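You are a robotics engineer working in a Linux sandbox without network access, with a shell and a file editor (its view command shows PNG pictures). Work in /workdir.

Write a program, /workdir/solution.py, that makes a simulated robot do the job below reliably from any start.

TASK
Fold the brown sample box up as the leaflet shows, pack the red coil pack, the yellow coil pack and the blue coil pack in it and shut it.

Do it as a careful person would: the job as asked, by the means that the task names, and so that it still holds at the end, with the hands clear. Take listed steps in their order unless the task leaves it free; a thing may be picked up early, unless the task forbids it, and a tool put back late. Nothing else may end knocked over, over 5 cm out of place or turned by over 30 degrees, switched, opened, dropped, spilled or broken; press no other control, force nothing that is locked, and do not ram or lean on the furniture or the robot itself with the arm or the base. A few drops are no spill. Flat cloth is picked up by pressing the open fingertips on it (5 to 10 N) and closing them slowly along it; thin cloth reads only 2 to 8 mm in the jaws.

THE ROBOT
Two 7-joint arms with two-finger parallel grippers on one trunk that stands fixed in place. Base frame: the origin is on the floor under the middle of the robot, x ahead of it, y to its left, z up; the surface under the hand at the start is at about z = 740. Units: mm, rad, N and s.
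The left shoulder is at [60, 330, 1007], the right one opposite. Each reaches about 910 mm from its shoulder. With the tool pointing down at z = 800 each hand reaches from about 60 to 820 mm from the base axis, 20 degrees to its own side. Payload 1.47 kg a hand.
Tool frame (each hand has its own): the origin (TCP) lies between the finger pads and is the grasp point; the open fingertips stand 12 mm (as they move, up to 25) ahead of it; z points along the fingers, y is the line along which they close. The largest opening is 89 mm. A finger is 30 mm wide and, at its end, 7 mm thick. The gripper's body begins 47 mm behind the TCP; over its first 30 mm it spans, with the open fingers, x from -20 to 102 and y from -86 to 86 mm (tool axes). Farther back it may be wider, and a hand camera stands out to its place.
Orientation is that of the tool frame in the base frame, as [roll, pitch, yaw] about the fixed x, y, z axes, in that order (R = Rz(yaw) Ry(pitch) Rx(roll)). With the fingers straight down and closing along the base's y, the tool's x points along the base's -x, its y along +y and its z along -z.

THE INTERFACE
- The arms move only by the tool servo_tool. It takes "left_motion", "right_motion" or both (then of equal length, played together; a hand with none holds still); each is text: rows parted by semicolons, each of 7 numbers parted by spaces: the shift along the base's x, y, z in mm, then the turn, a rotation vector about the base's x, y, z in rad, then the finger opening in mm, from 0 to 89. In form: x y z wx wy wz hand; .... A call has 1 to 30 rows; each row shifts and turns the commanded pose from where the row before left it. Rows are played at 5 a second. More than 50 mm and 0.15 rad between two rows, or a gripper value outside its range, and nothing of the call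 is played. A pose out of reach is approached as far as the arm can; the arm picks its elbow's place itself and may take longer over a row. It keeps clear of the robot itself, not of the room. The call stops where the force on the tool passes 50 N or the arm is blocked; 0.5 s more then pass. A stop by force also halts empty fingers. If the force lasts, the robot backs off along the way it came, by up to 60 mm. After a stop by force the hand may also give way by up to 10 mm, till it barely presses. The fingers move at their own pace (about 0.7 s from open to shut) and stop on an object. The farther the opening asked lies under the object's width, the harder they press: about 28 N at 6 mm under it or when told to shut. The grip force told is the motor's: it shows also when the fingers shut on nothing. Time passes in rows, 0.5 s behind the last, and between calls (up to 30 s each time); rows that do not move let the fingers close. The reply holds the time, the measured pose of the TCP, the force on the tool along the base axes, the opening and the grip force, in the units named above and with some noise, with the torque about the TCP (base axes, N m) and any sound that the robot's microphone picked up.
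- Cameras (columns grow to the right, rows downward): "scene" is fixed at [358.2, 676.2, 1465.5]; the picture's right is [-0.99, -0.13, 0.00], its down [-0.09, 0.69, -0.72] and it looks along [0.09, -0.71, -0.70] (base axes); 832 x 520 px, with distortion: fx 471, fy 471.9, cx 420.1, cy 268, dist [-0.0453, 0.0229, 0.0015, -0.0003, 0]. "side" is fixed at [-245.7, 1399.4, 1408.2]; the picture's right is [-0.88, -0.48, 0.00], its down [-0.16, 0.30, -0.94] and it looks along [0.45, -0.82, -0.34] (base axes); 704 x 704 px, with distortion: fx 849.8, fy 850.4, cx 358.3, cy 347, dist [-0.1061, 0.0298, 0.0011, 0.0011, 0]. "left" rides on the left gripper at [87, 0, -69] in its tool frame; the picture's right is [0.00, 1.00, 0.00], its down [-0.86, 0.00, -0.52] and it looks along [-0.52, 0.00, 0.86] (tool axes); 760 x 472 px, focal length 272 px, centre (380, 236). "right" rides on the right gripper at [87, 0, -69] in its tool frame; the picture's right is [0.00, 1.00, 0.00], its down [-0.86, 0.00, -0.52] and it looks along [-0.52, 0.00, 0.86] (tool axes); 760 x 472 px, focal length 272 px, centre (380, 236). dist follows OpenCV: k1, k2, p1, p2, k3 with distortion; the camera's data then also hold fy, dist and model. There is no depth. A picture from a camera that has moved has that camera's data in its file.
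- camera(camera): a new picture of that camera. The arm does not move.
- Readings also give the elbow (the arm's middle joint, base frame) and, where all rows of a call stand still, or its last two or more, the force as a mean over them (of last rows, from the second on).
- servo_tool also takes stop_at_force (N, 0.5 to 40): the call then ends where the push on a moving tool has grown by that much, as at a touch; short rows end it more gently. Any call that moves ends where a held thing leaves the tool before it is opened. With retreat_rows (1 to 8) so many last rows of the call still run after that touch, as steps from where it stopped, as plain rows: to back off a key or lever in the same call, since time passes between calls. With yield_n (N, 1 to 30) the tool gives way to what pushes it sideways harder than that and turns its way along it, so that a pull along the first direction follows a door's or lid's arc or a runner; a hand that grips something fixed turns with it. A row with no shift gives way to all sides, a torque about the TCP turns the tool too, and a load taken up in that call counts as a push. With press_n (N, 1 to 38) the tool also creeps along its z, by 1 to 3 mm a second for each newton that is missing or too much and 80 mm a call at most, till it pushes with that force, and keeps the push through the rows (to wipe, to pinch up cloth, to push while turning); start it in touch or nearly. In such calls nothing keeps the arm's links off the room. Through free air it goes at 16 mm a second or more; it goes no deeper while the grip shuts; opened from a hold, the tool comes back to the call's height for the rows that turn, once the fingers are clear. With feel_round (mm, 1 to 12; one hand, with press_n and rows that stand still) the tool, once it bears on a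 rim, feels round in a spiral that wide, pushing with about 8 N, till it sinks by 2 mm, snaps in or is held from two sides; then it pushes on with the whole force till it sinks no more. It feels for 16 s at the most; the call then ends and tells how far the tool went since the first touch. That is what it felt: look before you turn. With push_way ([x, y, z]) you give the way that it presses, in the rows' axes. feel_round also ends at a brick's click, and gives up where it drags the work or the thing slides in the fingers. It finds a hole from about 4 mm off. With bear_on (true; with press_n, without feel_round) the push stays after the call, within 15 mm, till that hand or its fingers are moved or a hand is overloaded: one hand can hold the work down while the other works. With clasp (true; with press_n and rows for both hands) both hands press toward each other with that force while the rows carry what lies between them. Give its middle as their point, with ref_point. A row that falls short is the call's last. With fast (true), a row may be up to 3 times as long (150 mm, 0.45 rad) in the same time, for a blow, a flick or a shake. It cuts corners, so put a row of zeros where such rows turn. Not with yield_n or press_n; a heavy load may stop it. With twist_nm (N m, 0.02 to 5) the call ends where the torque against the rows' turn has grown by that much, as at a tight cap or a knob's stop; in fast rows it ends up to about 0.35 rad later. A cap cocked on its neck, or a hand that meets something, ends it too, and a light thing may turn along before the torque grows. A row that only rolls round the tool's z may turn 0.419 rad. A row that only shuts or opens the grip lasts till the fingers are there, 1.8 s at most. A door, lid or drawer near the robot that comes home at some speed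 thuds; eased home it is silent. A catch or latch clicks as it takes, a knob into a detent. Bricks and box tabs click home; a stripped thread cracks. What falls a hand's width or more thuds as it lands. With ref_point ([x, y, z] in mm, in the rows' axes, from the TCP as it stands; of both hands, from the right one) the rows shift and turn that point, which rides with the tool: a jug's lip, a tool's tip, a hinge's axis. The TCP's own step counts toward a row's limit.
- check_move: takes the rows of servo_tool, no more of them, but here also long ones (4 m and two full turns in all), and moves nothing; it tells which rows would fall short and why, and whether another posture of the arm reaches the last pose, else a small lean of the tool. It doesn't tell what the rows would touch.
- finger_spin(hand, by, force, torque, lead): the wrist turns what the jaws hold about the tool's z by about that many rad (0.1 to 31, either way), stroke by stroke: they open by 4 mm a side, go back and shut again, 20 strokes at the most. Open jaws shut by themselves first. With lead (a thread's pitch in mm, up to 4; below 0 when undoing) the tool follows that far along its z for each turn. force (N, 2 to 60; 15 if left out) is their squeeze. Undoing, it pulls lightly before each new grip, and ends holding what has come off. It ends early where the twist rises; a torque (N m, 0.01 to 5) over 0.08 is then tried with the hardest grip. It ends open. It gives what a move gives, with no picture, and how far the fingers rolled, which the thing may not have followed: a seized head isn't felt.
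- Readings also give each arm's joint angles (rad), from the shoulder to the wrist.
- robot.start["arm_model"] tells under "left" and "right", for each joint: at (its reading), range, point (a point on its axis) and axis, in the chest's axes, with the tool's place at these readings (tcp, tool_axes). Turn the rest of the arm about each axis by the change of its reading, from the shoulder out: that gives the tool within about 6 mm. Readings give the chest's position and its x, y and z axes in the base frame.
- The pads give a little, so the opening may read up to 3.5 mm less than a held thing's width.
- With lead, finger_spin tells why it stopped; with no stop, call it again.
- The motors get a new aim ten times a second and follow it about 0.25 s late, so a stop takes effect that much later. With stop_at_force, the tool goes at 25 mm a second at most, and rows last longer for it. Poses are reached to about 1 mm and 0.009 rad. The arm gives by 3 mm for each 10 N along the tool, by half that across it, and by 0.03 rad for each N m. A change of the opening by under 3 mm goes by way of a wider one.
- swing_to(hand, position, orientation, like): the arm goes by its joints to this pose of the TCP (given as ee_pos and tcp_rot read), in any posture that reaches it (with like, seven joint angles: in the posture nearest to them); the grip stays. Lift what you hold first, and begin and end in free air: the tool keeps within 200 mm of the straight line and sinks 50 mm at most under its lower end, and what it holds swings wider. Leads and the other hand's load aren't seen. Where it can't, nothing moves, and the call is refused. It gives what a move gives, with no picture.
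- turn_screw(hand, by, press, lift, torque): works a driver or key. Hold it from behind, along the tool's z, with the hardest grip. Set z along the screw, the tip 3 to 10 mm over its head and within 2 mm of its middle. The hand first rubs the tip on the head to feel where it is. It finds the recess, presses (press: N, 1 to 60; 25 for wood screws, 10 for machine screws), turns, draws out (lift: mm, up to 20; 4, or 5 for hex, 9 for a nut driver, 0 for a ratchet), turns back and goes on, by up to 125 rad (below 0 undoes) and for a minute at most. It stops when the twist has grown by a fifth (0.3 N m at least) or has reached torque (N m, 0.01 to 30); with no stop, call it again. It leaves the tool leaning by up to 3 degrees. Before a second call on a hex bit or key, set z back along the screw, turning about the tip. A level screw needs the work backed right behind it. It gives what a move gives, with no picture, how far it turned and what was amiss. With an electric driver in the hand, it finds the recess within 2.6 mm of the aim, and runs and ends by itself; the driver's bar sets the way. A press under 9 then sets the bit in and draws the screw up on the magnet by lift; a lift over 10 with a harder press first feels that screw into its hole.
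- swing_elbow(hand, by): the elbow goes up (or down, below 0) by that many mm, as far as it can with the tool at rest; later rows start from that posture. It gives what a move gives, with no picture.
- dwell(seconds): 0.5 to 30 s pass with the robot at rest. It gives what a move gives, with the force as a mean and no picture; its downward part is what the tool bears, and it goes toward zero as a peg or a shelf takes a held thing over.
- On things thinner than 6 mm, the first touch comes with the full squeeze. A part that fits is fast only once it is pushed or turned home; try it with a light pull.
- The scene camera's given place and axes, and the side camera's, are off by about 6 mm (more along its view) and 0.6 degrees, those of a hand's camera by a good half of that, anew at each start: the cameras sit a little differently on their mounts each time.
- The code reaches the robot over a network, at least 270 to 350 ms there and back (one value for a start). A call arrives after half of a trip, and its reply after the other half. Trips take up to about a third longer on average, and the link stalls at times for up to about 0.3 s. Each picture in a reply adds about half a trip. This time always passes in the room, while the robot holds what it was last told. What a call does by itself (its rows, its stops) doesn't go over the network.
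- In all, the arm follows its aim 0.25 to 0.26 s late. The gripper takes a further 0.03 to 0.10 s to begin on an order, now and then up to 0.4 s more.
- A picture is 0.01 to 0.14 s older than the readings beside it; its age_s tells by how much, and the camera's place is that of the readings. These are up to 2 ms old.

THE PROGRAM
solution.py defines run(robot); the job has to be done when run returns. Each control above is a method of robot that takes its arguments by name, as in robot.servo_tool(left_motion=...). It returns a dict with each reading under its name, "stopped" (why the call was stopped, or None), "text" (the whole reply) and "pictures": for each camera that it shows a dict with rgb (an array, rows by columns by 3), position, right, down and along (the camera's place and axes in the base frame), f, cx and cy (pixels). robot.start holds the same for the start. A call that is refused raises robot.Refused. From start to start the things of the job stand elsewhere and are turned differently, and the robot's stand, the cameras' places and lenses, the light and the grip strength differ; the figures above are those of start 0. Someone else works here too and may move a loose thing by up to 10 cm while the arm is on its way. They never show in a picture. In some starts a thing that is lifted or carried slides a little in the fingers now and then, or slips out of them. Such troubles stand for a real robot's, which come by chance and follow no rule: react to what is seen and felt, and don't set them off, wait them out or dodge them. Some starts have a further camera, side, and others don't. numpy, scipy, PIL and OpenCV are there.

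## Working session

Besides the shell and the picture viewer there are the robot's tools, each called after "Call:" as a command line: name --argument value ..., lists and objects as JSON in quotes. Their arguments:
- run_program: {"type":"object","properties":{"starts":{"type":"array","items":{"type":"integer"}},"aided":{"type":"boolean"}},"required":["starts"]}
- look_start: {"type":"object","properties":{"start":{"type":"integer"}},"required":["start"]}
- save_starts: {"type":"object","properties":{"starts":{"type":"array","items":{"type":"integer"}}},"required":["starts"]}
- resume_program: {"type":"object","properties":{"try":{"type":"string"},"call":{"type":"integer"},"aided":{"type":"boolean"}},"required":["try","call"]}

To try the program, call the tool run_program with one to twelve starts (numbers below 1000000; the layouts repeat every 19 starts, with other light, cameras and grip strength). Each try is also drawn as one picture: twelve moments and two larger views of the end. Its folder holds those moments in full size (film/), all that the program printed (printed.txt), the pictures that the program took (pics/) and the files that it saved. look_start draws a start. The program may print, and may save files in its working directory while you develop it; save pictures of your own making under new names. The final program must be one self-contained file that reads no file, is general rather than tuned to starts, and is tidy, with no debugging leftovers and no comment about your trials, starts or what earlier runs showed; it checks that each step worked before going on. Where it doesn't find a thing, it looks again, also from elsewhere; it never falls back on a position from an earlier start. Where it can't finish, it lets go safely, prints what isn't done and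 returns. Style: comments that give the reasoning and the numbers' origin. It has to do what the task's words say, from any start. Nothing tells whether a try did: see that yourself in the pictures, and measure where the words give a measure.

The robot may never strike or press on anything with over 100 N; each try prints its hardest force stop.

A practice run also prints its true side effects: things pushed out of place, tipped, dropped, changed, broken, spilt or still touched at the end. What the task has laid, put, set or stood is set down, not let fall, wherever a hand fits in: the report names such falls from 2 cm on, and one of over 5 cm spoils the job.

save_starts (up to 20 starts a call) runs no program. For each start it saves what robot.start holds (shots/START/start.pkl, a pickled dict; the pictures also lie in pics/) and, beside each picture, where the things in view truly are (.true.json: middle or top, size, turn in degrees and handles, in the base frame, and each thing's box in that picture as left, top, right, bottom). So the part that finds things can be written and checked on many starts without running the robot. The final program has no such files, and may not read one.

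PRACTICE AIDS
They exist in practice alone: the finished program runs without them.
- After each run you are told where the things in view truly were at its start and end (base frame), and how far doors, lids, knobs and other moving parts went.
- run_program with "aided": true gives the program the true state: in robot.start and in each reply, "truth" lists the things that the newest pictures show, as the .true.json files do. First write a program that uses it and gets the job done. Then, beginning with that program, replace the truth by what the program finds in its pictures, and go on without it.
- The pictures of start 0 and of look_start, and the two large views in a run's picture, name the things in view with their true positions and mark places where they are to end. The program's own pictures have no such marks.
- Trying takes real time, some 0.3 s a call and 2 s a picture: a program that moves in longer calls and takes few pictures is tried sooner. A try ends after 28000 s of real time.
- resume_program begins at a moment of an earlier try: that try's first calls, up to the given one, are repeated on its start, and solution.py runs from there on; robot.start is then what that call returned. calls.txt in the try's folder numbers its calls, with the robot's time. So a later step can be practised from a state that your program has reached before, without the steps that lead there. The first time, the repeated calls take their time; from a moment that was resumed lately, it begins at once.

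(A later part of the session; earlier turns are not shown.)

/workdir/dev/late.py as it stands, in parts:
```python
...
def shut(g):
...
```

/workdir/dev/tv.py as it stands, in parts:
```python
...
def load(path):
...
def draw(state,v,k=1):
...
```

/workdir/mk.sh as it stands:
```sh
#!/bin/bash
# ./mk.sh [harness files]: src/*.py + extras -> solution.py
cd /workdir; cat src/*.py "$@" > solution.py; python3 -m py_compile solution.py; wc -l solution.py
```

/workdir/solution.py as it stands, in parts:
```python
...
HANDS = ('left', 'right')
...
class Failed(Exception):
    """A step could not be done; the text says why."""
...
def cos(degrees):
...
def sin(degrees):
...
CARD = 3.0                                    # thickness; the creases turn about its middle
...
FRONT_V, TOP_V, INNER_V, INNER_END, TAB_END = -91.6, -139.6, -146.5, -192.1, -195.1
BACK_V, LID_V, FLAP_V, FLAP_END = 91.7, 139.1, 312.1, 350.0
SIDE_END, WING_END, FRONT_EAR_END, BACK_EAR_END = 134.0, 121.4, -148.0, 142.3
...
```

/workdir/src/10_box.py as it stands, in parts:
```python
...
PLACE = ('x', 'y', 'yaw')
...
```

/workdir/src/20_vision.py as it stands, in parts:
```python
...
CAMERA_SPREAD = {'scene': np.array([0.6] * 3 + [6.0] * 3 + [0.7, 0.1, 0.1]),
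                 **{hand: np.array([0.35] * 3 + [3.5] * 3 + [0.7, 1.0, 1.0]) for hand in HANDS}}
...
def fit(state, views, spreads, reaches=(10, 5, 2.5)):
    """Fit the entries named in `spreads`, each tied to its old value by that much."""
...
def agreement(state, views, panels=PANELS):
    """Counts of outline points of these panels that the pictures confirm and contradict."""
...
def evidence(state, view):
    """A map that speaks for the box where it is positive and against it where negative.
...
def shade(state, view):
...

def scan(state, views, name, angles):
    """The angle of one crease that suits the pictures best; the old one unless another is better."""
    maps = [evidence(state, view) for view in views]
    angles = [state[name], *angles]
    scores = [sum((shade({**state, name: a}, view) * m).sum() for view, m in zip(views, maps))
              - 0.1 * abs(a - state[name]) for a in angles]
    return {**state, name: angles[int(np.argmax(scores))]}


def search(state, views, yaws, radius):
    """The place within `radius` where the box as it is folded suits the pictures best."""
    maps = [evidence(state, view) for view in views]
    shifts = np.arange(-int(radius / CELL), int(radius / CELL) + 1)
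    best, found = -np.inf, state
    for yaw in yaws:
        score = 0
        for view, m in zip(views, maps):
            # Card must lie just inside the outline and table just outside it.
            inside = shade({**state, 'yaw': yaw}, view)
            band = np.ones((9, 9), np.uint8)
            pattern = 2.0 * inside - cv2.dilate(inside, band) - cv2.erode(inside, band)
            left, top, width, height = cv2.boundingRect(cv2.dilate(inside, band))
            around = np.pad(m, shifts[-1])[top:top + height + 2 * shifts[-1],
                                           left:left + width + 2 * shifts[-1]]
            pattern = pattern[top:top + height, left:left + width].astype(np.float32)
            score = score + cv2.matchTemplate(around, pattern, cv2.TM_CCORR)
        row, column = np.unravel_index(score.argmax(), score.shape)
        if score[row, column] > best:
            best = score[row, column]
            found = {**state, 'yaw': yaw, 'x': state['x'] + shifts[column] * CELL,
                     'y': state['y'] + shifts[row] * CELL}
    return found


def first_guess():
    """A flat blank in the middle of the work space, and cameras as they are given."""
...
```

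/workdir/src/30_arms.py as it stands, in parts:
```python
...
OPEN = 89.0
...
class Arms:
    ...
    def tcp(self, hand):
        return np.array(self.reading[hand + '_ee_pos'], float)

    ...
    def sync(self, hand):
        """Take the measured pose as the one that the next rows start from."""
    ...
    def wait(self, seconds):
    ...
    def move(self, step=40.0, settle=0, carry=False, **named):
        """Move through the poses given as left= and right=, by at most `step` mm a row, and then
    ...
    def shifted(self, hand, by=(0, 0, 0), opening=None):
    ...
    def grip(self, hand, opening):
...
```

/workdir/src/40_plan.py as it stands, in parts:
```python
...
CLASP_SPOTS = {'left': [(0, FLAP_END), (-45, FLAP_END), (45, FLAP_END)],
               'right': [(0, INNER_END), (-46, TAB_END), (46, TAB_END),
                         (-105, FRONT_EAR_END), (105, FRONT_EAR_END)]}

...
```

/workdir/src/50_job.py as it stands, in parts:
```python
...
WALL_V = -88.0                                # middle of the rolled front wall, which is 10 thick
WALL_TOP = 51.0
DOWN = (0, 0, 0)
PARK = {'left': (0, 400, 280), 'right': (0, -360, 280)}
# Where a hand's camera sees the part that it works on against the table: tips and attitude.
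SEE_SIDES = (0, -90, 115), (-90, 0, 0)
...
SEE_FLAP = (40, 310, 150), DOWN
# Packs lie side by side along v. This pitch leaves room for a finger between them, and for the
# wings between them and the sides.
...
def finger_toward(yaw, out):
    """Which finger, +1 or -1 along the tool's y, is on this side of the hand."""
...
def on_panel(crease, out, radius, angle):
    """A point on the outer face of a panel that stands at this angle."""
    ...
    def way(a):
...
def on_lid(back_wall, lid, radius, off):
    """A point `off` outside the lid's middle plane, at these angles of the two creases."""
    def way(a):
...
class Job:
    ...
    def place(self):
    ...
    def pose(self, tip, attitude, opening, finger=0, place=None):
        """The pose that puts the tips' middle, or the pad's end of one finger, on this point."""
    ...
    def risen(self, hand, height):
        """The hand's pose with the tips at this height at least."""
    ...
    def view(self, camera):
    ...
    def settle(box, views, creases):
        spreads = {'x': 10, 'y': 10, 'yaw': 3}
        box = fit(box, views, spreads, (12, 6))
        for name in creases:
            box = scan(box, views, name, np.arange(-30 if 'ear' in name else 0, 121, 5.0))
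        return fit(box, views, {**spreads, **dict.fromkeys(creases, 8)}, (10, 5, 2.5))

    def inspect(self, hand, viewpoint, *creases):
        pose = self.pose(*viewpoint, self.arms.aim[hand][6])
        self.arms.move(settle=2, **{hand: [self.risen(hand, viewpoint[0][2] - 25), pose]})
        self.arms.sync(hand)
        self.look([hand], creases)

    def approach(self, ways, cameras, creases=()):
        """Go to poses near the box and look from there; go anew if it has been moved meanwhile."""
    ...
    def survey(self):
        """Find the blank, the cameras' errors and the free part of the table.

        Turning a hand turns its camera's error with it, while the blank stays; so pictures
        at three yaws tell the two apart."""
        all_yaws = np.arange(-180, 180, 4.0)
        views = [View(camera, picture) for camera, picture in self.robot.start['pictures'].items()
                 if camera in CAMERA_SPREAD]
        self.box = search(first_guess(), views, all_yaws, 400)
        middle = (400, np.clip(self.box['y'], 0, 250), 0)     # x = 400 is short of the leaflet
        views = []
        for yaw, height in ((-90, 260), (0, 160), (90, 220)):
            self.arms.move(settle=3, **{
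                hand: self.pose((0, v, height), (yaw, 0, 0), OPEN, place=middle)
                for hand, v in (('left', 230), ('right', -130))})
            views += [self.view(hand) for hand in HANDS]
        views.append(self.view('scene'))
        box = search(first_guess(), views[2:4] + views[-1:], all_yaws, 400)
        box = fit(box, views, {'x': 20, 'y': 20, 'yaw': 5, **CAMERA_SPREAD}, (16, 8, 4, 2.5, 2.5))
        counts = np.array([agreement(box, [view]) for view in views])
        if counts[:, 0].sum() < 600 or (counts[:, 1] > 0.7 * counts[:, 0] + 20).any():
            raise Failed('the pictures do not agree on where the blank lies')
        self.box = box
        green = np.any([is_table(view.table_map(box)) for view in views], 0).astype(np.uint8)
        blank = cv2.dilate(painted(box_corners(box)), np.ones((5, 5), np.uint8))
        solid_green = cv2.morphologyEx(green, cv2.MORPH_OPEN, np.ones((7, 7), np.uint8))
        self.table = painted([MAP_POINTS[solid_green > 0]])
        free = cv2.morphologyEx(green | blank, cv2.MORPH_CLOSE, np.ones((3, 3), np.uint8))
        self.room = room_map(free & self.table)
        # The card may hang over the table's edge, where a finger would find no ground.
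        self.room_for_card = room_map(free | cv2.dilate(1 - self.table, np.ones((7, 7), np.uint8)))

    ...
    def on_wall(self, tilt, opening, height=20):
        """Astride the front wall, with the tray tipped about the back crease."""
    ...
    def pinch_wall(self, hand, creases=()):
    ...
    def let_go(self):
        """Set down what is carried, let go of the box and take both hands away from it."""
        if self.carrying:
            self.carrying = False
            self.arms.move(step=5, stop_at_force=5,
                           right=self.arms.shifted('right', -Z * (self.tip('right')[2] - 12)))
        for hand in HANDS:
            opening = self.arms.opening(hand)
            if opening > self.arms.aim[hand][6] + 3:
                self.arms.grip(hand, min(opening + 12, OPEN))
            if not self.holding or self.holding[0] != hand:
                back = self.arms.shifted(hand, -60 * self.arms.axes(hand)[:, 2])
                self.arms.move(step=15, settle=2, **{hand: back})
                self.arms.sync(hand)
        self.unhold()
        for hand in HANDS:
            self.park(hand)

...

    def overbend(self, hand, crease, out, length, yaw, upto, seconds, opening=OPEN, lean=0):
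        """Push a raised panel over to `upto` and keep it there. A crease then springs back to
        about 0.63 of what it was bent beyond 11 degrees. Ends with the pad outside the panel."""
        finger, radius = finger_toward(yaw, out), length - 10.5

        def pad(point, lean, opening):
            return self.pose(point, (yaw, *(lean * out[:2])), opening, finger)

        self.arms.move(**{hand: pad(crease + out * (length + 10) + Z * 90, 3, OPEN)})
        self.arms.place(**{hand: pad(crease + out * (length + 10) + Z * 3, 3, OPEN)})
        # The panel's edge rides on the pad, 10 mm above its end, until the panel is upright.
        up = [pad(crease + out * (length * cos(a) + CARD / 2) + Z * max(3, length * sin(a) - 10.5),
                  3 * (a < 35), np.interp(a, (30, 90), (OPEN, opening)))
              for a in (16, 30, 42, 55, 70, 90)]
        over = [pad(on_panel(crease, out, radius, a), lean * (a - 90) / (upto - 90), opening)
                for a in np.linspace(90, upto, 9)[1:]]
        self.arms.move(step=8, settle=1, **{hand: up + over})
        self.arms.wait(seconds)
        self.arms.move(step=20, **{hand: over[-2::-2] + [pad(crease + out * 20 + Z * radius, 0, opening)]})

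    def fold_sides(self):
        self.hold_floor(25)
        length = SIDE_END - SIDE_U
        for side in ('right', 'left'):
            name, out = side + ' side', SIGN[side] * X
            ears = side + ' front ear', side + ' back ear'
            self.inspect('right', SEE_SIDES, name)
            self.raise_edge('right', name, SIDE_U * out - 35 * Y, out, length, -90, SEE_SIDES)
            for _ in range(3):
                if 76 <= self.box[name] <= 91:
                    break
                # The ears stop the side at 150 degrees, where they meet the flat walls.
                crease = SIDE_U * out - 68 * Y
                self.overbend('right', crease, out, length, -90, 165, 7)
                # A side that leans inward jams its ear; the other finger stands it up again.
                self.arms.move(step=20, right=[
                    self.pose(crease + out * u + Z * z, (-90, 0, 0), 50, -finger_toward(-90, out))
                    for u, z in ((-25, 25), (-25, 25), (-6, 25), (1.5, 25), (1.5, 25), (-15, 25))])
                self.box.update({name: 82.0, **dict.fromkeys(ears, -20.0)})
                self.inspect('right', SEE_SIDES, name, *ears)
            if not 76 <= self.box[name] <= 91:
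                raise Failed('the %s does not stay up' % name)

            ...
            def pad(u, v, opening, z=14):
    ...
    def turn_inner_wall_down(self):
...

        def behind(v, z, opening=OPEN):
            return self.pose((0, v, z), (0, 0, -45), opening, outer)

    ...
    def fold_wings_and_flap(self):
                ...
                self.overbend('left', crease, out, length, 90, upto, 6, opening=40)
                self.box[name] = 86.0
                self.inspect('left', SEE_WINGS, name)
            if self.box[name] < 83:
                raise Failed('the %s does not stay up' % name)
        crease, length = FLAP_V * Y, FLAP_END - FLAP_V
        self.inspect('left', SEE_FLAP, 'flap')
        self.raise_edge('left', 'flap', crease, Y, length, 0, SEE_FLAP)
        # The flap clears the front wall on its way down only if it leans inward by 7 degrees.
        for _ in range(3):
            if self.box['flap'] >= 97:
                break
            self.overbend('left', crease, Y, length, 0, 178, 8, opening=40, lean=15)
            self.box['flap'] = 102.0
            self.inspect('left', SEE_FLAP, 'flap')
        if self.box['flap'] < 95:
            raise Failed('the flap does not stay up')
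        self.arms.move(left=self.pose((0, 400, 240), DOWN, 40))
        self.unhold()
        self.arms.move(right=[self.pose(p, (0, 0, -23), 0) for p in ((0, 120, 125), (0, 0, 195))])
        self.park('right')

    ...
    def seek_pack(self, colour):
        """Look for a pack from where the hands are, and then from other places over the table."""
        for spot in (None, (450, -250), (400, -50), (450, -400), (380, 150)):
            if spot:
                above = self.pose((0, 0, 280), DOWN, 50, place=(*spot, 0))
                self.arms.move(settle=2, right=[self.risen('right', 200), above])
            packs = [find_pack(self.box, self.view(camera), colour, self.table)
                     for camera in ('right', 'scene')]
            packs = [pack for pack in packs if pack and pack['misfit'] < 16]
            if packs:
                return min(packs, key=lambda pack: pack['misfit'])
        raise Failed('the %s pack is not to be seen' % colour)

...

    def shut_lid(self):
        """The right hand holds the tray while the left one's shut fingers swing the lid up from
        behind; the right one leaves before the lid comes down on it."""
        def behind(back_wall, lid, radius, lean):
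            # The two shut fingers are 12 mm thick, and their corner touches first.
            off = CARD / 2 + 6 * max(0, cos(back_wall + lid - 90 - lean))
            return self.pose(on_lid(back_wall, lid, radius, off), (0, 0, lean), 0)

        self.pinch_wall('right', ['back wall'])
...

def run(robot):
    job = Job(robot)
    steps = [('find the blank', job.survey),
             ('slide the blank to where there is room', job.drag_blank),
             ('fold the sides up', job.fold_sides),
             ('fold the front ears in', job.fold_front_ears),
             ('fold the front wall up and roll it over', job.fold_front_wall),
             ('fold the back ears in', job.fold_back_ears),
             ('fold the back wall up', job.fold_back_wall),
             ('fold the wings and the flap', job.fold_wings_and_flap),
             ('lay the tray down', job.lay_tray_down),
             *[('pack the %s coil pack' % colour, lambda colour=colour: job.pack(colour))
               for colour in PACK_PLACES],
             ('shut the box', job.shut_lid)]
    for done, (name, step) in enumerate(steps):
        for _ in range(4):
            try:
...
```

```bash
cd /workdir; python3 - <<'E'
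def sub(p, *pairs):
    s = open(p).read()
    for a, b in pairs:
        assert s.count(a) == 1, (p, s.count(a), a)
        s = s.replace(a, b)
    open(p, 'w').write(s)
def between(p, a, b):
    s = open(p).read(); i = s.index(a); return s[i:s.index(b, i)]

sub('src/20_vision.py', (between('src/20_vision.py', 'def scan(', 'def search('), '''def scan(state, views, choices):
    """Of these sets of angles, the one that suits the pictures best; the old one if none is better."""
    maps = [evidence(state, view) for view in views]

    def score(choice):
        return (sum((shade({**state, **choice}, view) * m).sum() for view, m in zip(views, maps))
                - 0.1 * sum(abs(angle - state[name]) for name, angle in choice.items()))

    return {**state, **max([{}, *choices], key=score)}


'''))
sub('src/30_arms.py',
 ("        for hand in HANDS:\n            wrist", "        self.offset = dict.fromkeys(HANDS, np.zeros(3))     # of each arm's readings from the truth\n        for hand in HANDS:\n            wrist"),
 ("return np.array(self.reading[hand + '_ee_pos'], float)", "return self.reading[hand + '_ee_pos'] + self.offset[hand]"))
sub('src/40_plan.py',
 ("[(0, INNER_END), (-46, TAB_END), (46, TAB_END),\n                         (-105, FRONT_EAR_END), (105, FRONT_EAR_END)]",
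  "[(u, INNER_END) for u in (0, -20, 20, -72, 72)]\n                        + [(-105, FRONT_EAR_END), (105, FRONT_EAR_END)]"))
p = 'src/50_job.py'
sub(p,
 (between(p, "        for name in creases:\n            box = scan", "    def inspect("), '''        if 'lid' in creases:
            box = scan(box, views, [{'back wall': a, 'lid': b}
                                    for a in range(40, 91, 10) for b in range(0, 91, 10)])
        for name in creases:
            angles = np.arange(-60 if 'ear' in name else 0, STOPS.get(name, 120) + 1, 5.0)
            box = scan(box, views, [{name: a} for a in angles])
        box = fit(box, views, {**spreads, **dict.fromkeys(creases, 8)}, (10, 5, 2.5))
        return {**box, **{name: min(box[name], stop) for name, stop in STOPS.items()}}

'''),
 ("WALL_TOP = 51.0\n", "WALL_TOP = 51.0\nSTOPS = {'front wall': 90, 'back wall': 90, 'lid': 92}     # where these meet the tray\n"),
 (between(p, "        for yaw, height in ((-90, 260)", "        box = fit(box, views, {'x': 20"), '''        for yaw, height, *spots in SURVEY_STATIONS:
            self.arms.move(settle=3, **{hand: self.pose((0, v, height), (yaw, 0, 0), OPEN, place=middle)
                                        for hand, v in zip(HANDS, spots)})
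            views += [self.view(hand) for hand in HANDS]
        views.append(self.view('scene'))
        box = search(first_guess(), views[6:8] + views[-1:], all_yaws, 400)
'''),
 ("        self.box = box\n        green", "        self.box = box\n        for hand in HANDS:\n            self.arms.offset[hand] = np.r_[box[hand][7:], 0]\n            self.arms.sync(hand)\n        green"),
 ("at three yaws tell", "at three yaws and several heights tell"),
 ("# Packs lie side by side", '''SEE_LID = {'left': (0, 290, 200), 'right': (0, -150, 170)}
# For the first look round: yaw, height, and how far along y from the blank each hand is.
SURVEY_STATIONS = [(-90, 260, 230, -130), (-90, 110, 200, -100), (0, 110, 300, 0),
                   (0, 160, 230, -130), (90, 110, 330, 30), (90, 220, 230, -130)]
# Packs lie side by side'''),
 ("                self.inspect('right', SEE_SIDES, name, *ears)\n", "                self.inspect('right', SEE_SIDES, name, ears[0])\n                self.box[ears[1]] = self.box[ears[0]]         # both were pushed back alike\n"),
 (between(p, "        # The flap clears the front wall", "        self.arms.move(left=self.pose((0, 400, 240)"), '''        # The flap is left leaning outward: its spring against the front wall keeps the lid shut.
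        upto = 120
        for _ in range(3):
            if self.box['flap'] >= 62:
                break
            if self.box['flap'] > 45:
                upto += (70 - self.box['flap']) / 0.63
            self.overbend('left', crease, Y, length, 0, upto, 6, opening=40)
            self.box['flap'] = 70.0
            self.inspect('left', SEE_FLAP, 'flap')
        if self.box['flap'] < 60:
            raise Failed('the flap does not stay up')
'''),
 ("opening=OPEN, lean=0):", "opening=OPEN):"),
 ("pad(on_panel(crease, out, radius, a), lean * (a - 90) / (upto - 90), opening)\n                for a in", "pad(on_panel(crease, out, radius, a), 0, opening) for a in"),
 (between(p, '        """Look for a pack from where', "            packs = [find_pack"), '''        """Look for a pack from one place over the table after another."""
        for spot in ((450, -250), (400, -50), (450, -400), (380, 150)):
            above = self.pose((0, 0, 280), DOWN, 50, place=(*spot, 0))
            self.arms.move(settle=2, right=[self.risen('right', 200), above])
'''),
 (between(p, "    def shut_lid(self):", "def run(robot):"), '''    def is_shut(self):
        self.approach(lambda: {hand: [self.risen(hand, 150), self.pose(SEE_LID[hand], DOWN, OPEN)]
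                               for hand in HANDS}, list(CAMERA_SPREAD), ['back wall', 'lid'])
        return self.box['back wall'] > 84 and self.box['lid'] > 85

    def crease_lid(self):
        """The right hand holds the tray while the left one's shut fingers swing the lid up from
        behind, and leaves before the lid comes down on it. The lid springs back to upright."""
        def behind(back_wall, lid, radius=None, lean=45):
            # The two shut fingers are 12 mm thick, and their corner touches first.
            off = CARD / 2 + 6 * max(0, cos(back_wall + lid - 90 - lean))
            return self.pose(on_lid(back_wall, lid, radius or 158 - lid / 5, off), (0, 0, lean), 0)

        self.is_shut()
        if self.box['lid'] > 25:
            return
        self.pinch_wall('right', ['back wall'])
        start = self.box['back wall']
        self.arms.move(left=[self.pose((0, 380, 260), (0, 0, 30), 0),
                             behind(start - 20, 0, 185), behind(start - 10, 0)])
        self.arms.move(step=20, left=[behind(a, 5) for a in np.linspace(start - 5, 88, 8)])
        self.arms.move(step=15, settle=1, left=[behind(91, a) for a in (5, 15, 25, 30)])
        self.arms.grip('right', 40)
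        self.arms.move(step=15, right=[self.on_wall(0, 40, 62), self.pose((0, -250, 120), DOWN, 40)])
        # At 68 degrees the wings are in, and the flap is still 30 mm above the front wall.
        caught = self.arms.move(step=5, stop_at_force=6, left=[
            behind(91, a, lean=min(45, 0.9 * (90 - a))) for a in (40, 50, 60, 68)])
        self.arms.move(step=20, left=[behind(a, b) for a, b in ((91, 45), (75, 40), (60, 35), (45, 20))])
        self.box.update({'back wall': 53.0, 'lid': 37.0})
        if caught:
            raise Failed('a wing catches on the tray')

    def shut_lid(self):
        """The open left hand sits astride the lid's crease: one finger lowers the lid and the other
        keeps the back wall up. The right hand stops the tray from sliding, then tucks the flap in."""
        def astride(rise, back=0, up=0):
            # The lid rises toward its end by `rise` degrees; the hand leans a little more than
            # that, which takes the back finger below the crease.
            more, gap = np.interp(rise, (20, 45), (6, 12)), CARD / 2 + 0.8
            z = (CARD / 2 - 85 * sin(more) - gap * sin(rise)) / cos(rise)
            return self.pose(on_lid(90, 0, 0, 0) + (0, gap + back, z + up), (0, 0, rise + more), 85,
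                             finger_toward(0, Y))

        def ahead(v, z):
            # Leaning by 55 degrees, the shut fingers touch with the upper corner of their ends.
            return self.pose((0, v - 6 * cos(55), z - 6 * sin(55)), (0, 0, -55), 0)

        def on_flap(rise):
            # Bent to 103 degrees, the flap's edge passes 5 mm inside the front wall.
            _, v, z = on_lid(90, 90 - rise, FLAP_V - LID_V, 0)
            below = min(20, z - WALL_TOP - 12)
            return ahead(v - below * cos(103 - rise) / sin(103 - rise) - CARD / 2, z - below)

        if self.is_shut():
            return
        self.arms.move(left=astride(45, 120, 60), right=ahead(-130, 80))
        self.arms.place(left=astride(45, 100), right=ahead(-106, 38))
        self.arms.move(step=5, settle=1, right=ahead(FRONT_V - CARD / 2 - 0.8, 38))
        self.arms.move(step=10, settle=1, left=astride(45))
        if self.arms.move(step=5, stop_at_force=10, left=[astride(a) for a in (38, 32, 26, 20)]):
            raise Failed('the lid catches on the tray')
        self.arms.move(step=15, right=[ahead(-115, 42), ahead(-115, 88)])
        self.arms.move(step=5, settle=2, right=on_flap(20))
        rises = (17, 14, 12, 10)
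        caught = self.arms.move(step=3, stop_at_force=8, left=[astride(a) for a in rises],
                                right=[on_flap(a) for a in rises])
        self.arms.move(step=15, right=ahead(-140, 80))
        if not caught:
            self.arms.move(step=2, stop_at_force=15, left=[astride(5), astride(0), astride(0, up=-10)])
            self.arms.wait(10)
            self.box.update({'back wall': 90.0, 'lid': 90.0})
        self.arms.move(step=10, left=[self.arms.shifted('left', self.way((0, 4, 10))),
                                      astride(25, 30, 30), astride(45, 120, 60)])
        self.arms.wait(10)
        if not self.is_shut():
            raise Failed('the lid does not stay shut')


'''),
 ("             ('shut the box', job.shut_lid)]", "             ('swing the lid over', job.crease_lid),\n             ('shut the box', job.shut_lid)]"),
)
E
./mk.sh dev/harness.py; grep -n "TAB_END" solution.py | head
```

```text
1480 solution.py
43:FRONT_V, TOP_V, INNER_V, INNER_END, TAB_END = -91.6, -139.6, -146.5, -192.1, -195.1
73:            'tab': [(30, INNER_END), (63, INNER_END), (63, TAB_END), (30, TAB_END)],
```

Call:
run_program --starts '[10,3,5,8]' --aided true

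```text
start 10: the program ran to its end; ended at 942 s after 434 calls; force stops 0; side effects: none; picture: runs/027_start10/film.png
truly, at the start (base frame, mm): brown sample box middle [550.0, 43.0, 741.0], turned 29.0 degrees; red coil pack middle [444.0, -302.0, 757.0], turned -13.0 degrees; brown sample box inside top [549.0, 44.0, 743.0], turned 29.0 degrees; yellow coil pack middle [461.0, -238.0, 757.0], turned -18.0 degrees; blue coil pack middle [478.0, -175.0, 757.0], turned -14.0 degrees; brown sample box back wall middle [493.0, 144.0, 741.0], turned to -0.0 degrees (shut 90.0, open 0.0); brown sample box left back ear middle [397.0, 89.0, 741.0], turned to 0.0 degrees (shut 90.0, open 0.0); brown sample box lid middle [439.0, 240.0, 741.0], turned to 0.0 degrees (shut 90.0, open 0.0); brown sample box left lid wing middle [350.0, 193.0, 741.0], turned to 0.0 degrees (shut 90.0, open 0.0); brown sample box left side middle [454.0, -11.0, 741.0], turned to 0.0 degrees (shut 90.0, open 0.0); brown sample box right back ear middle [590.0, 197.0, 741.0], turned to 0.0 degrees (shut 90.0, open 0.0); brown sample box right lid wing middle [526.0, 292.0, 741.0], turned to 0.0 degrees (shut 90.0, open 0.0); brown sample box lid flap middle [387.0, 332.0, 741.0], turned to 0.0 degrees (shut 90.0, open 0.0); brown sample box right side middle [647.0, 97.0, 741.0], turned to 0.0 degrees (shut 90.0, open 0.0); sample board middle [461.0, -238.0, 743.0], turned -15.0 degrees; brown sample box front wall middle [607.0, -58.0, 741.0], turned to -0.0 degrees (shut 90.0, open 0.0)
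truly, at the end (base frame, mm): brown sample box middle [476.0, 125.0, 741.0], turned -1.0 degrees; red coil pack middle [528.0, 130.0, 754.0], turned -91.0 degrees; brown sample box inside top [476.0, 127.0, 743.0], turned -1.0 degrees; yellow coil pack middle [476.0, 129.0, 754.0], turned -91.0 degrees; blue coil pack middle [431.0, 130.0, 754.0], turned -91.0 degrees; brown sample box wall top middle [475.0, 37.0, 790.0], turned to 86.7 degrees (shut 90.0, open 0.0); brown sample box front wall middle [475.0, 33.0, 766.0], turned to 89.4 degrees (shut 90.0, open 0.0); brown sample box inner wall middle [475.0, 41.0, 766.0], turned to 92.4 degrees (shut 90.0, open 0.0); brown sample box lid flap middle [475.0, 45.0, 763.0], turned to 85.0 degrees (shut 90.0, open 0.0); brown sample box right front ear middle [532.0, 36.0, 766.0], turned to 89.6 degrees (shut 90.0, open 0.0); brown sample box left front ear middle [417.0, 38.0, 766.0], turned to 89.6 degrees (shut 90.0, open 0.0); brown sample box lid middle [476.0, 132.0, 786.0], turned to 94.7 degrees (shut 90.0, open 0.0); brown sample box right side middle [563.0, 124.0, 766.0], turned to 89.6 degrees (shut 90.0, open 0.0); brown sample box right lid wing middle [559.0, 128.0, 767.0], turned to 87.8 degrees (shut 90.0, open 0.0); brown sample box left side middle [390.0, 127.0, 766.0], turned to 89.7 degrees (shut 90.0, open 0.0); brown sample box left lid wing middle [394.0, 131.0, 767.0], turned to 88.5 degrees (shut 90.0, open 0.0)
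truly, parts that move: brown sample box back wall turns from 90 (shut) to 0 (open) degrees: -0 at the start, -0 to 90.5 on the way, 87.5 at the end; brown sample box left back ear turns from 90 (shut) to 0 (open) degrees: 0 at the start, -63.9 to 137.7 on the way, 89.4 at the end; brown sample box lid turns from 90 (shut) to 0 (open) degrees: 0 at the start, -1.3 to 94.7 on the way, 94.7 at the end; brown sample box left lid wing turns from 90 (shut) to 0 (open) degrees: 0 at the start, 0 to 150.9 on the way, 88.5 at the end; brown sample box left side turns from 90 (shut) to 0 (open) degrees: 0 at the start, 0 to 156.3 on the way, 89.7 at the end; brown sample box right back ear turns from 90 (shut) to 0 (open) degrees: 0 at the start, -23.3 to 136.6 on the way, 89.4 at the end; brown sample box right lid wing turns from 90 (shut) to 0 (open) degrees: 0 at the start, 0 to 144.3 on the way, 87.8 at the end; brown sample box lid flap turns from 90 (shut) to 0 (open) degrees: 0 at the start, -0.1 to 112.9 on the way, 85 at the end
The box is folded, packed and shut.
t=940 fw=89 iw=92 lfe=90 llw=88 ls=90 lid=95 lf=85 rfe=90 rlw=88 rs=90 wt=87

start 3: the program ran to its end; ended at 978 s after 455 calls; force stops 0; side effects: none; picture: runs/027_start3/film.png
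truly, at the start (base frame, mm): brown sample box middle [472.0, 227.0, 741.0], turned 31.0 degrees; red coil pack middle [620.0, -195.0, 757.0], turned 61.0 degrees; brown sample box inside top [471.0, 228.0, 743.0], turned 31.0 degrees; yellow coil pack middle [563.0, -160.0, 757.0], turned 56.0 degrees; blue coil pack middle [507.0, -126.0, 757.0], turned 60.0 degrees; brown sample box left side middle [377.0, 171.0, 741.0], turned to 0.0 degrees (shut 90.0, open 0.0); brown sample box left front ear middle [437.0, 70.0, 741.0], turned to -0.0 degrees (shut 90.0, open 0.0); sample board middle [563.0, -160.0, 743.0], turned 59.0 degrees; brown sample box left back ear middle [318.0, 270.0, 741.0], turned to 0.0 degrees (shut 90.0, open 0.0); brown sample box front wall middle [531.0, 127.0, 741.0], turned to -0.0 degrees (shut 90.0, open 0.0); brown sample box wall top middle [545.0, 104.0, 741.0], turned to -0.0 degrees (shut 90.0, open 0.0); brown sample box inner wall middle [559.0, 81.0, 741.0], turned to 0.0 degrees (shut 90.0, open 0.0); brown sample box back wall middle [413.0, 327.0, 741.0], turned to -0.0 degrees (shut 90.0, open 0.0); brown sample box right side middle [567.0, 283.0, 741.0], turned to 0.0 degrees (shut 90.0, open 0.0); brown sample box right front ear middle [627.0, 182.0, 741.0], turned to -0.0 degrees (shut 90.0, open 0.0); brown sample box left lid wing middle [268.0, 373.0, 741.0], turned to 0.0 degrees (shut 90.0, open 0.0)
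truly, at the end (base frame, mm): brown sample box middle [471.0, 149.0, 741.0], turned -1.0 degrees; red coil pack middle [520.0, 153.0, 754.0], turned 89.0 degrees; brown sample box inside top [471.0, 150.0, 743.0], turned -1.0 degrees; yellow coil pack middle [471.0, 153.0, 754.0], turned 89.0 degrees; blue coil pack middle [425.0, 154.0, 754.0], turned 89.0 degrees; brown sample box wall top middle [470.0, 60.0, 790.0], turned to 85.5 degrees (shut 90.0, open 0.0); brown sample box front wall middle [470.0, 57.0, 766.0], turned to 89.4 degrees (shut 90.0, open 0.0); brown sample box inner wall middle [470.0, 64.0, 766.0], turned to 93.6 degrees (shut 90.0, open 0.0); brown sample box lid flap middle [470.0, 68.0, 763.0], turned to 86.1 degrees (shut 90.0, open 0.0); brown sample box left front ear middle [412.0, 61.0, 766.0], turned to 89.6 degrees (shut 90.0, open 0.0); brown sample box right front ear middle [527.0, 59.0, 766.0], turned to 89.6 degrees (shut 90.0, open 0.0); brown sample box lid middle [472.0, 155.0, 786.0], turned to 93.8 degrees (shut 90.0, open 0.0); brown sample box left lid wing middle [389.0, 154.0, 767.0], turned to 87.8 degrees (shut 90.0, open 0.0); brown sample box left side middle [385.0, 150.0, 766.0], turned to 89.5 degrees (shut 90.0, open 0.0); brown sample box right lid wing middle [554.0, 151.0, 767.0], turned to 87.8 degrees (shut 90.0, open 0.0); brown sample box right side middle [558.0, 147.0, 766.0], turned to 89.5 degrees (shut 90.0, open 0.0)
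truly, parts that move: brown sample box left side turns from 90 (shut) to 0 (open) degrees: 0 at the start, 0 to 155.2 on the way, 89.5 at the end; brown sample box left front ear turns from 90 (shut) to 0 (open) degrees: -0 at the start, -60.5 to 137.4 on the way, 89.6 at the end; brown sample box left back ear turns from 90 (shut) to 0 (open) degrees: 0 at the start, -60.4 to 137.1 on the way, 89.5 at the end; brown sample box front wall turns from 90 (shut) to 0 (open) degrees: -0 at the start, -0 to 91.1 on the way, 89.4 at the end; brown sample box wall top turns from 90 (shut) to 0 (open) degrees: -0 at the start, -0 to 97.2 on the way, 85.5 at the end; brown sample box inner wall turns from 90 (shut) to 0 (open) degrees: 0 at the start, -1.1 to 109.1 on the way, 93.6 at the end; brown sample box back wall turns from 90 (shut) to 0 (open) degrees: -0 at the start, -0.1 to 90.5 on the way, 88.4 at the end; brown sample box right side turns from 90 (shut) to 0 (open) degrees: 0 at the start, 0 to 145 on the way, 89.5 at the end
Could not find the blank: the pictures do not agree on where the blank lies.
The box is folded, packed and shut.
t=976 fw=89 iw=94 lfe=90 llw=88 ls=90 lid=94 lf=86 rfe=90 rlw=88 rs=90 wt=86

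start 5: the program ran to its end; ended at 185 s after 93 calls; force stops 0; side effects: none; picture: runs/027_start5/film.png
truly, at the start (base frame, mm): brown sample box middle [469.0, 231.0, 741.0], turned 31.0 degrees; red coil pack middle [482.0, -188.0, 757.0], turned 37.0 degrees; brown sample box inside top [468.0, 233.0, 743.0], turned 31.0 degrees; yellow coil pack middle [445.0, -133.0, 757.0], turned 32.0 degrees; blue coil pack middle [407.0, -79.0, 757.0], turned 36.0 degrees; sample board middle [445.0, -133.0, 743.0], turned 35.0 degrees; brown sample box left side middle [375.0, 174.0, 741.0], turned to 0.0 degrees (shut 90.0, open 0.0); brown sample box left back ear middle [315.0, 273.0, 741.0], turned to 0.0 degrees (shut 90.0, open 0.0); brown sample box back wall middle [410.0, 330.0, 741.0], turned to -0.0 degrees (shut 90.0, open 0.0); brown sample box left front ear middle [435.0, 74.0, 741.0], turned to -0.0 degrees (shut 90.0, open 0.0); brown sample box front wall middle [529.0, 132.0, 741.0], turned to -0.0 degrees (shut 90.0, open 0.0); brown sample box right side middle [564.0, 288.0, 741.0], turned to -0.0 degrees (shut 90.0, open 0.0); brown sample box wall top middle [543.0, 108.0, 741.0], turned to -0.0 degrees (shut 90.0, open 0.0); brown sample box right back ear middle [505.0, 387.0, 741.0], turned to 0.0 degrees (shut 90.0, open 0.0); brown sample box inner wall middle [557.0, 85.0, 741.0], turned to 0.0 degrees (shut 90.0, open 0.0); brown sample box left lid wing middle [265.0, 376.0, 741.0], turned to 0.0 degrees (shut 90.0, open 0.0)
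truly, at the end (base frame, mm): brown sample box middle [469.0, 231.0, 741.0], turned 31.0 degrees; red coil pack middle [482.0, -188.0, 757.0], turned 37.0 degrees; brown sample box inside top [468.0, 233.0, 743.0], turned 31.0 degrees; yellow coil pack middle [445.0, -133.0, 757.0], turned 32.0 degrees; blue coil pack middle [407.0, -79.0, 757.0], turned 36.0 degrees; brown sample box lid flap middle [298.0, 516.0, 741.0], turned to 0.0 degrees (shut 90.0, open 0.0); brown sample box lid middle [353.0, 425.0, 741.0], turned to -0.0 degrees (shut 90.0, open 0.0); brown sample box inner wall middle [557.0, 85.0, 741.0], turned to 0.0 degrees (shut 90.0, open 0.0); brown sample box left lid wing middle [265.0, 376.0, 741.0], turned to 0.0 degrees (shut 90.0, open 0.0); brown sample box right lid wing middle [437.0, 480.0, 741.0], turned to 0.0 degrees (shut 90.0, open 0.0); brown sample box wall top middle [543.0, 108.0, 741.0], turned to -0.0 degrees (shut 90.0, open 0.0); sample board middle [445.0, -133.0, 743.0], turned 35.0 degrees; brown sample box front wall middle [529.0, 132.0, 741.0], turned to -0.0 degrees (shut 90.0, open 0.0); brown sample box right front ear middle [625.0, 188.0, 741.0], turned to -0.0 degrees (shut 90.0, open 0.0); brown sample box left front ear middle [435.0, 74.0, 741.0], turned to -0.0 degrees (shut 90.0, open 0.0); brown sample box back wall middle [410.0, 330.0, 741.0], turned to -0.0 degrees (shut 90.0, open 0.0)
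truly, parts that move: brown sample box left side turns from 90 (shut) to 0 (open) degrees: 0 at the start, 0 to 0 on the way, 0 at the end; brown sample box left back ear turns from 90 (shut) to 0 (open) degrees: 0 at the start, 0 to 0 on the way, 0 at the end; brown sample box back wall turns from 90 (shut) to 0 (open) degrees: -0 at the start, -0 to -0 on the way, -0 at the end; brown sample box left front ear turns from 90 (shut) to 0 (open) degrees: -0 at the start, -0 to -0 on the way, -0 at the end; brown sample box front wall turns from 90 (shut) to 0 (open) degrees: -0 at the start, -0 to -0 on the way, -0 at the end; brown sample box right side turns from 90 (shut) to 0 (open) degrees: -0 at the start, -0 to -0 on the way, -0 at the end; brown sample box wall top turns from 90 (shut) to 0 (open) degrees: -0 at the start, -0 to -0 on the way, -0 at the end; brown sample box right back ear turns from 90 (shut) to 0 (open) degrees: 0 at the start, 0 to 0 on the way, 0 at the end
Could not find the blank: the pictures do not agree on where the blank lies.
Could not find the blank: the pictures do not agree on where the blank lies.
Could not find the blank: the pictures do not agree on where the blank lies.
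Could not find the blank: the pictures do not agree on where the blank lies.
Not done: find the blank; slide the blank to where there is room; fold the sides up; fold the front ears in; fold the front wall up and roll it over; fold the back ears in; fold the back wall up; fold the wings and the flap; lay the tray down; pack the red coil pack; pack the yellow coil pack; pack the blue coil pack; swing the lid over; shut the box.
t=185

start 8: the program ran to its end; ended at 906 s after 430 calls; force stops 0; side effects: none; picture: runs/027_start8/film.png
truly, at the start (base frame, mm): brown sample box middle [465.0, 137.0, 741.0], turned -14.0 degrees; red coil pack middle [527.0, -228.0, 757.0], turned -111.0 degrees; brown sample box inside top [465.0, 138.0, 743.0], turned -14.0 degrees; yellow coil pack middle [588.0, -254.0, 757.0], turned -116.0 degrees; blue coil pack middle [649.0, -279.0, 757.0], turned -112.0 degrees; brown sample box left side middle [357.0, 163.0, 741.0], turned to 0.0 degrees (shut 90.0, open 0.0); brown sample box front wall middle [438.0, 24.0, 741.0], turned to -0.0 degrees (shut 90.0, open 0.0); brown sample box wall top middle [431.0, -3.0, 741.0], turned to -0.0 degrees (shut 90.0, open 0.0); brown sample box right side middle [573.0, 111.0, 741.0], turned to 0.0 degrees (shut 90.0, open 0.0); brown sample box back wall middle [492.0, 249.0, 741.0], turned to -0.0 degrees (shut 90.0, open 0.0); brown sample box left front ear middle [330.0, 48.0, 741.0], turned to -0.0 degrees (shut 90.0, open 0.0); brown sample box inner wall middle [425.0, -29.0, 741.0], turned to 0.0 degrees (shut 90.0, open 0.0); brown sample box right front ear middle [545.0, -4.0, 741.0], turned to -0.0 degrees (shut 90.0, open 0.0); brown sample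 box left back ear middle [385.0, 275.0, 741.0], turned to 0.0 degrees (shut 90.0, open 0.0); brown sample box right back ear middle [599.0, 223.0, 741.0], turned to 0.0 degrees (shut 90.0, open 0.0); box leaflet middle [730.0, 96.0, 873.0], turned -95.0 degrees
truly, at the end (base frame, mm): brown sample box middle [422.0, 129.0, 741.0], turned 0.0 degrees; red coil pack middle [473.0, 133.0, 754.0], turned -90.0 degrees; brown sample box inside top [422.0, 131.0, 743.0], turned 0.0 degrees; yellow coil pack middle [422.0, 135.0, 754.0], turned -90.0 degrees; blue coil pack middle [376.0, 133.0, 754.0], turned -90.0 degrees; brown sample box wall top middle [423.0, 41.0, 790.0], turned to 86.7 degrees (shut 90.0, open 0.0); brown sample box front wall middle [423.0, 38.0, 766.0], turned to 89.4 degrees (shut 90.0, open 0.0); brown sample box inner wall middle [423.0, 45.0, 766.0], turned to 92.4 degrees (shut 90.0, open 0.0); brown sample box lid flap middle [423.0, 49.0, 763.0], turned to 85.0 degrees (shut 90.0, open 0.0); brown sample box right front ear middle [480.0, 41.0, 766.0], turned to 89.6 degrees (shut 90.0, open 0.0); brown sample box left front ear middle [365.0, 41.0, 766.0], turned to 89.6 degrees (shut 90.0, open 0.0); brown sample box lid middle [422.0, 136.0, 786.0], turned to 94.7 degrees (shut 90.0, open 0.0); brown sample box right side middle [509.0, 130.0, 766.0], turned to 89.6 degrees (shut 90.0, open 0.0); brown sample box right lid wing middle [505.0, 135.0, 767.0], turned to 87.8 degrees (shut 90.0, open 0.0); brown sample box left side middle [336.0, 129.0, 766.0], turned to 89.7 degrees (shut 90.0, open 0.0); brown sample box left lid wing middle [339.0, 133.0, 767.0], turned to 88.1 degrees (shut 90.0, open 0.0)
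truly, parts that move: brown sample box left side turns from 90 (shut) to 0 (open) degrees: 0 at the start, 0 to 157 on the way, 89.7 at the end; brown sample box front wall turns from 90 (shut) to 0 (open) degrees: -0 at the start, -0 to 90.8 on the way, 89.4 at the end; brown sample box wall top turns from 90 (shut) to 0 (open) degrees: -0 at the start, -1.6 to 98.1 on the way, 86.7 at the end; brown sample box right side turns from 90 (shut) to 0 (open) degrees: 0 at the start, 0 to 145.8 on the way, 89.6 at the end; brown sample box back wall turns from 90 (shut) to 0 (open) degrees: -0 at the start, -0.1 to 90.5 on the way, 87.5 at the end; brown sample box left front ear turns from 90 (shut) to 0 (open) degrees: -0 at the start, -66.3 to 137.8 on the way, 89.6 at the end; brown sample box inner wall turns from 90 (shut) to 0 (open) degrees: 0 at the start, -1.4 to 109.8 on the way, 92.4 at the end; brown sample box right front ear turns from 90 (shut) to 0 (open) degrees: -0 at the start, -26.7 to 138.5 on the way, 89.6 at the end
The box is folded, packed and shut.
t=905 fw=89 iw=92 lfe=90 llw=88 ls=90 lid=95 lf=85 rfe=90 rlw=88 rs=90 wt=87
```

```bash
cd /workdir
grep -h "crease_lid\|shut_lid\|is_shut" runs/027_start10/log.txt | sed 's/fw=89 //; s/iw=9. //; s/[lr]fe=90 //g; s/ls=90 //; s/rs=[0-9]* //; s/wt=8.//' | cut -c1-175 | tail -24; grep -h LOOK runs/027_start10/log.txt | tail -4 | cut -c1-150
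```

```text
  404 t853 crease_lid:1321 l(2.1,278.1,83.7) F(-0.0,0.8,0.6) o0 | fw=90 llw=89 lid=-1 lf=65 rlw=85  
  405 t857 crease_lid:1323 l(0.4,90.1,204.7) F(-0.1,0.4,0.7) o0 | fw=90 llw=89 lid=6 lf=65 rlw=85  
  406 t859 crease_lid:1324 l(-0.3,17.1,183.3) F(0.5,-0.1,0.7) o0 | fw=90 llw=89 lid=29 lf=65 rlw=85  
  407 t861 crease_lid:1325 r(-0.6,-88.8,21.0) F(1.1,-0.1,-0.2) o40 | llw=89 lid=29 lf=65 rlw=85  
  408 t865 crease_lid:1326 r(-0.8,-250.5,120.6) F(-0.1,0.2,-0.1) o40 | bw=90 lbe=90 llw=89 lid=29 lf=65 rbe=90 rlw=85  
  409 t871 crease_lid:1328 l(0.6,-43.0,104.9) F(-0.8,-0.4,1.4) o0 | llw=89 lid=67 lf=65 rlw=87  
  410 t875 crease_lid:1330 l(-0.7,191.7,171.8) F(-0.2,-0.9,0.2) o0 | bw=47 llw=89 lid=31 lf=65 rlw=85  
  415 t885 shut_lid:1358 l(0.7,188.8,116.6) F(-0.1,-0.1,-0.2) o85 r(-0.7,-133.8,75.7) F(0.2,-0.6,0.4) o0 | bw=47 llw=89 lid=31 lf=65 rbe=86 rlw=85  
  416 t886 shut_lid:1359 l(0.8,168.8,56.5) F(0.9,0.7,-0.5) o85 r(-1.7,-109.7,33.1) F(0.1,0.5,0.2) o0 | bw=47 lbe=86 llw=89 lid=31 rbe=86 rlw=85  
  417 t888 shut_lid:1359 l(0.8,171.3,60.1) F(-0.6,0.1,-1.0) o85 r(0.4,-109.1,33.6) F(-0.6,-0.4,0.0) o0 | bw=47 lbe=86 llw=89 lid=31 rbe=86 rlw=85  
  418 t890 shut_lid:1359 l(-0.7,171.1,60.1) F(-0.7,0.5,0.3) o85 r(0.4,-109.4,33.3) F(0.1,0.0,0.2) o0 | bw=47 lbe=86 llw=89 lid=31 rbe=86 rlw=85  
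  419 t891 shut_lid:1360 r(0.6,-97.5,33.9) F(0.4,-0.3,0.8) o0 | bw=47 lbe=86 llw=89 lid=31 rbe=86 rlw=85  
  420 t894 shut_lid:1361 l(-1.3,70.7,60.2) F(0.2,-0.4,-0.1) o85 | bw=89 lbe=90 llw=89 lid=45 rbe=90 rlw=85  
  421 t896 shut_lid:1362 l(-0.8,55.4,59.7) F(-0.3,-0.6,1.6) o85 | bw=90 lbe=90 llw=89 lid=68 lf=65 rbe=90  
  422 t899 shut_lid:1364 r(0.5,-118.8,83.6) F(0.1,0.4,0.1) o0 | bw=90 lbe=90 llw=89 lid=69 lf=65 rbe=90  
  423 t902 shut_lid:1365 r(1.6,-78.0,82.6) F(0.9,-2.2,0.2) o0 | bw=88 lbe=89 llw=89 lid=70 lf=101 rbe=89  
  424 t904 shut_lid:1367 l(-0.8,53.2,54.1) F(-0.3,0.7,4.2) o85 r(1.3,-83.2,57.8) F(0.2,-1.5,-0.4) o0 | bw=86 lbe=89 llw=89 lid=82 lf=94 rbe=89  
  425 t906 shut_lid:1369 r(0.7,-143.7,75.0) F(0.8,-0.8,0.7) o0 | bw=86 lbe=89 llw=89 lid=82 lf=91 rbe=89 rlw=87  
  426 t909 shut_lid:1371 l(0.0,48.1,40.9) F(-2.7,-3.0,8.7) o87 | bw=88 lbe=90 llw=89 lid=94 lf=86 rbe=90 rlw=88  
  427 t920 shut_lid:1372 l(0.5,49.1,40.9) F(-1.8,-2.0,7.6) o87 r(0.9,-143.7,75.0) F(0.7,0.1,-0.3) o0 | bw=88 lbe=89 llw=88 lid=95 lf=85 rbe=89 rlw=88  
  428 t921 shut_lid:1374 l(0.2,52.4,42.7) F(-2.1,0.1,3.8) o85 | bw=88 lbe=89 llw=88 lid=95 lf=85 rbe=89 rlw=88  ! stopped in row 3 (left hand): the held thing left the tool; t
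  429 t925 shut_lid:1374 l(-0.2,191.1,118.6) F(0.4,-0.4,0.5) o85 | bw=88 lbe=89 lid=95 lf=85 rbe=89  
  430 t936 shut_lid:1376 l(-0.1,190.4,118.5) F(0.4,0.0,0.4) o85 r(1.0,-143.5,74.9) F(0.4,-0.7,0.7) o0 | bw=88 lbe=89 lid=95 lf=85 rbe=89  
LOOK 395 t829 slr (475.2 128.9 -0.4) (593, 9) err u0.8 v-0.2 yaw-0.4 bw=34.8 lid=-0.4 | fw=89 iw=92 lfe=90 llw=89 ls=90 lid=-1 lf=66 rfe=90 rlw=85 rs=
LOOK 398 t837 lr (475.5 128.3 -0.3) (351, 18) err u1.0 v-0.7 yaw-0.3 bw=34.6 | fw=89 iw=92 lfe=90 llw=89 ls=90 lid=-1 lf=66 rfe=90 rlw=85 rs=89 wt=87
LOOK 414 t878 slr (475.7 127.3 -0.7) (575, 20) err u0.3 v-0.2 yaw0.3 bw=48.7 lid=29.9 | fw=89 iw=92 lfe=90 llw=89 ls=90 lid=31 lf=65 rfe=90 rlw=85 rs=
LOOK 434 t940 slr (476.3 124.3 -1.2) (505, 0) err u-0.2 v-1.0 yaw-0.2 bw=87.3 lid=91.1 | fw=89 iw=92 lfe=90 llw=88 ls=90 lid=95 lf=85 rfe=90 rlw=88 rs
```

View /workdir/runs/027_start10/film.png

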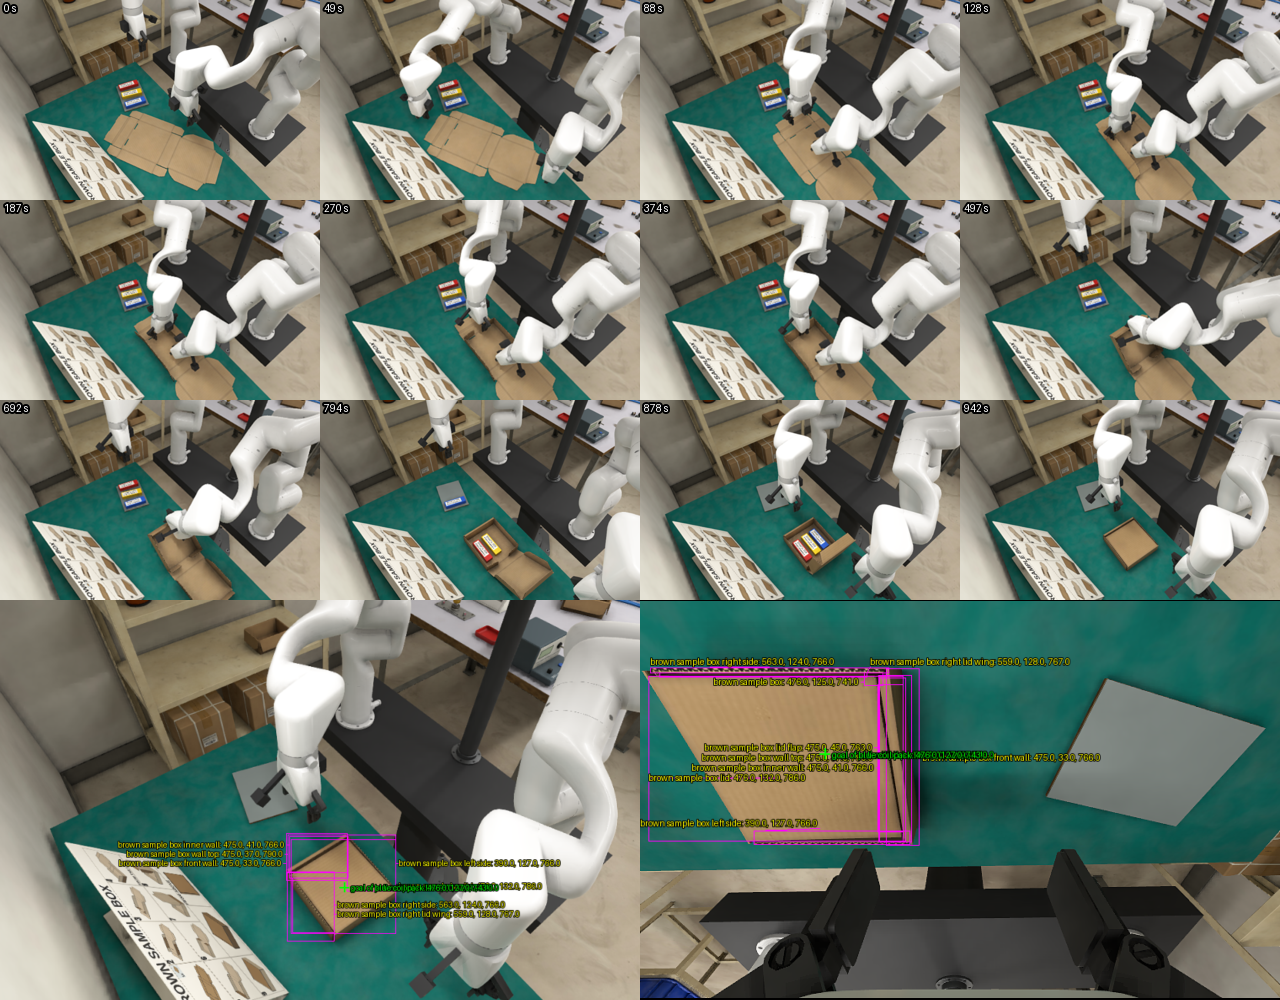

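```bash
cd /workdir; cat > /tmp/a.py <<'E'
exec(open('/workdir/dev/tv.py').read())
run='/workdir/runs/027_start5'
pics=[p for p in sorted(glob.glob(run+'/pics/*.png'),key=lambda p:int(p.split('/')[-1].split('_')[0])) if not p.split('/')[-1].startswith('000')][:13]
views=[load(p) for p in pics]
box = search(first_guess(), views[6:8] + views[-1:], np.arange(-180,180,4.), 400)
box = fit(box, views, {'x': 20, 'y': 20, 'yaw': 5, **CAMERA_SPREAD}, (16, 8, 4, 2.5, 2.5))
print([box[k] for k in PLACE],[agreement(box,[v]) for v in views])
c=[agreement(box,[v]) for v in views]
k=np.argsort([-(b-0.7*a) for a,b in c])[:2]
Image.fromarray(np.hstack([cv2.resize(draw(box,views[i]),(760,472)) for i in k])).save('pics/m.png')
E
python3 /tmp/a.py
```

```text
[np.float64(469.07403722539914), np.float64(231.10294939380296), np.float64(31.017121554012054)] [(106, 69), (280, 81), (106, 70), (205, 62), (101, 70), (133, 67), (134, 84), (92, 75), (102, 99), (182, 28), (232, 76), (150, 1), (133, 85)]
```

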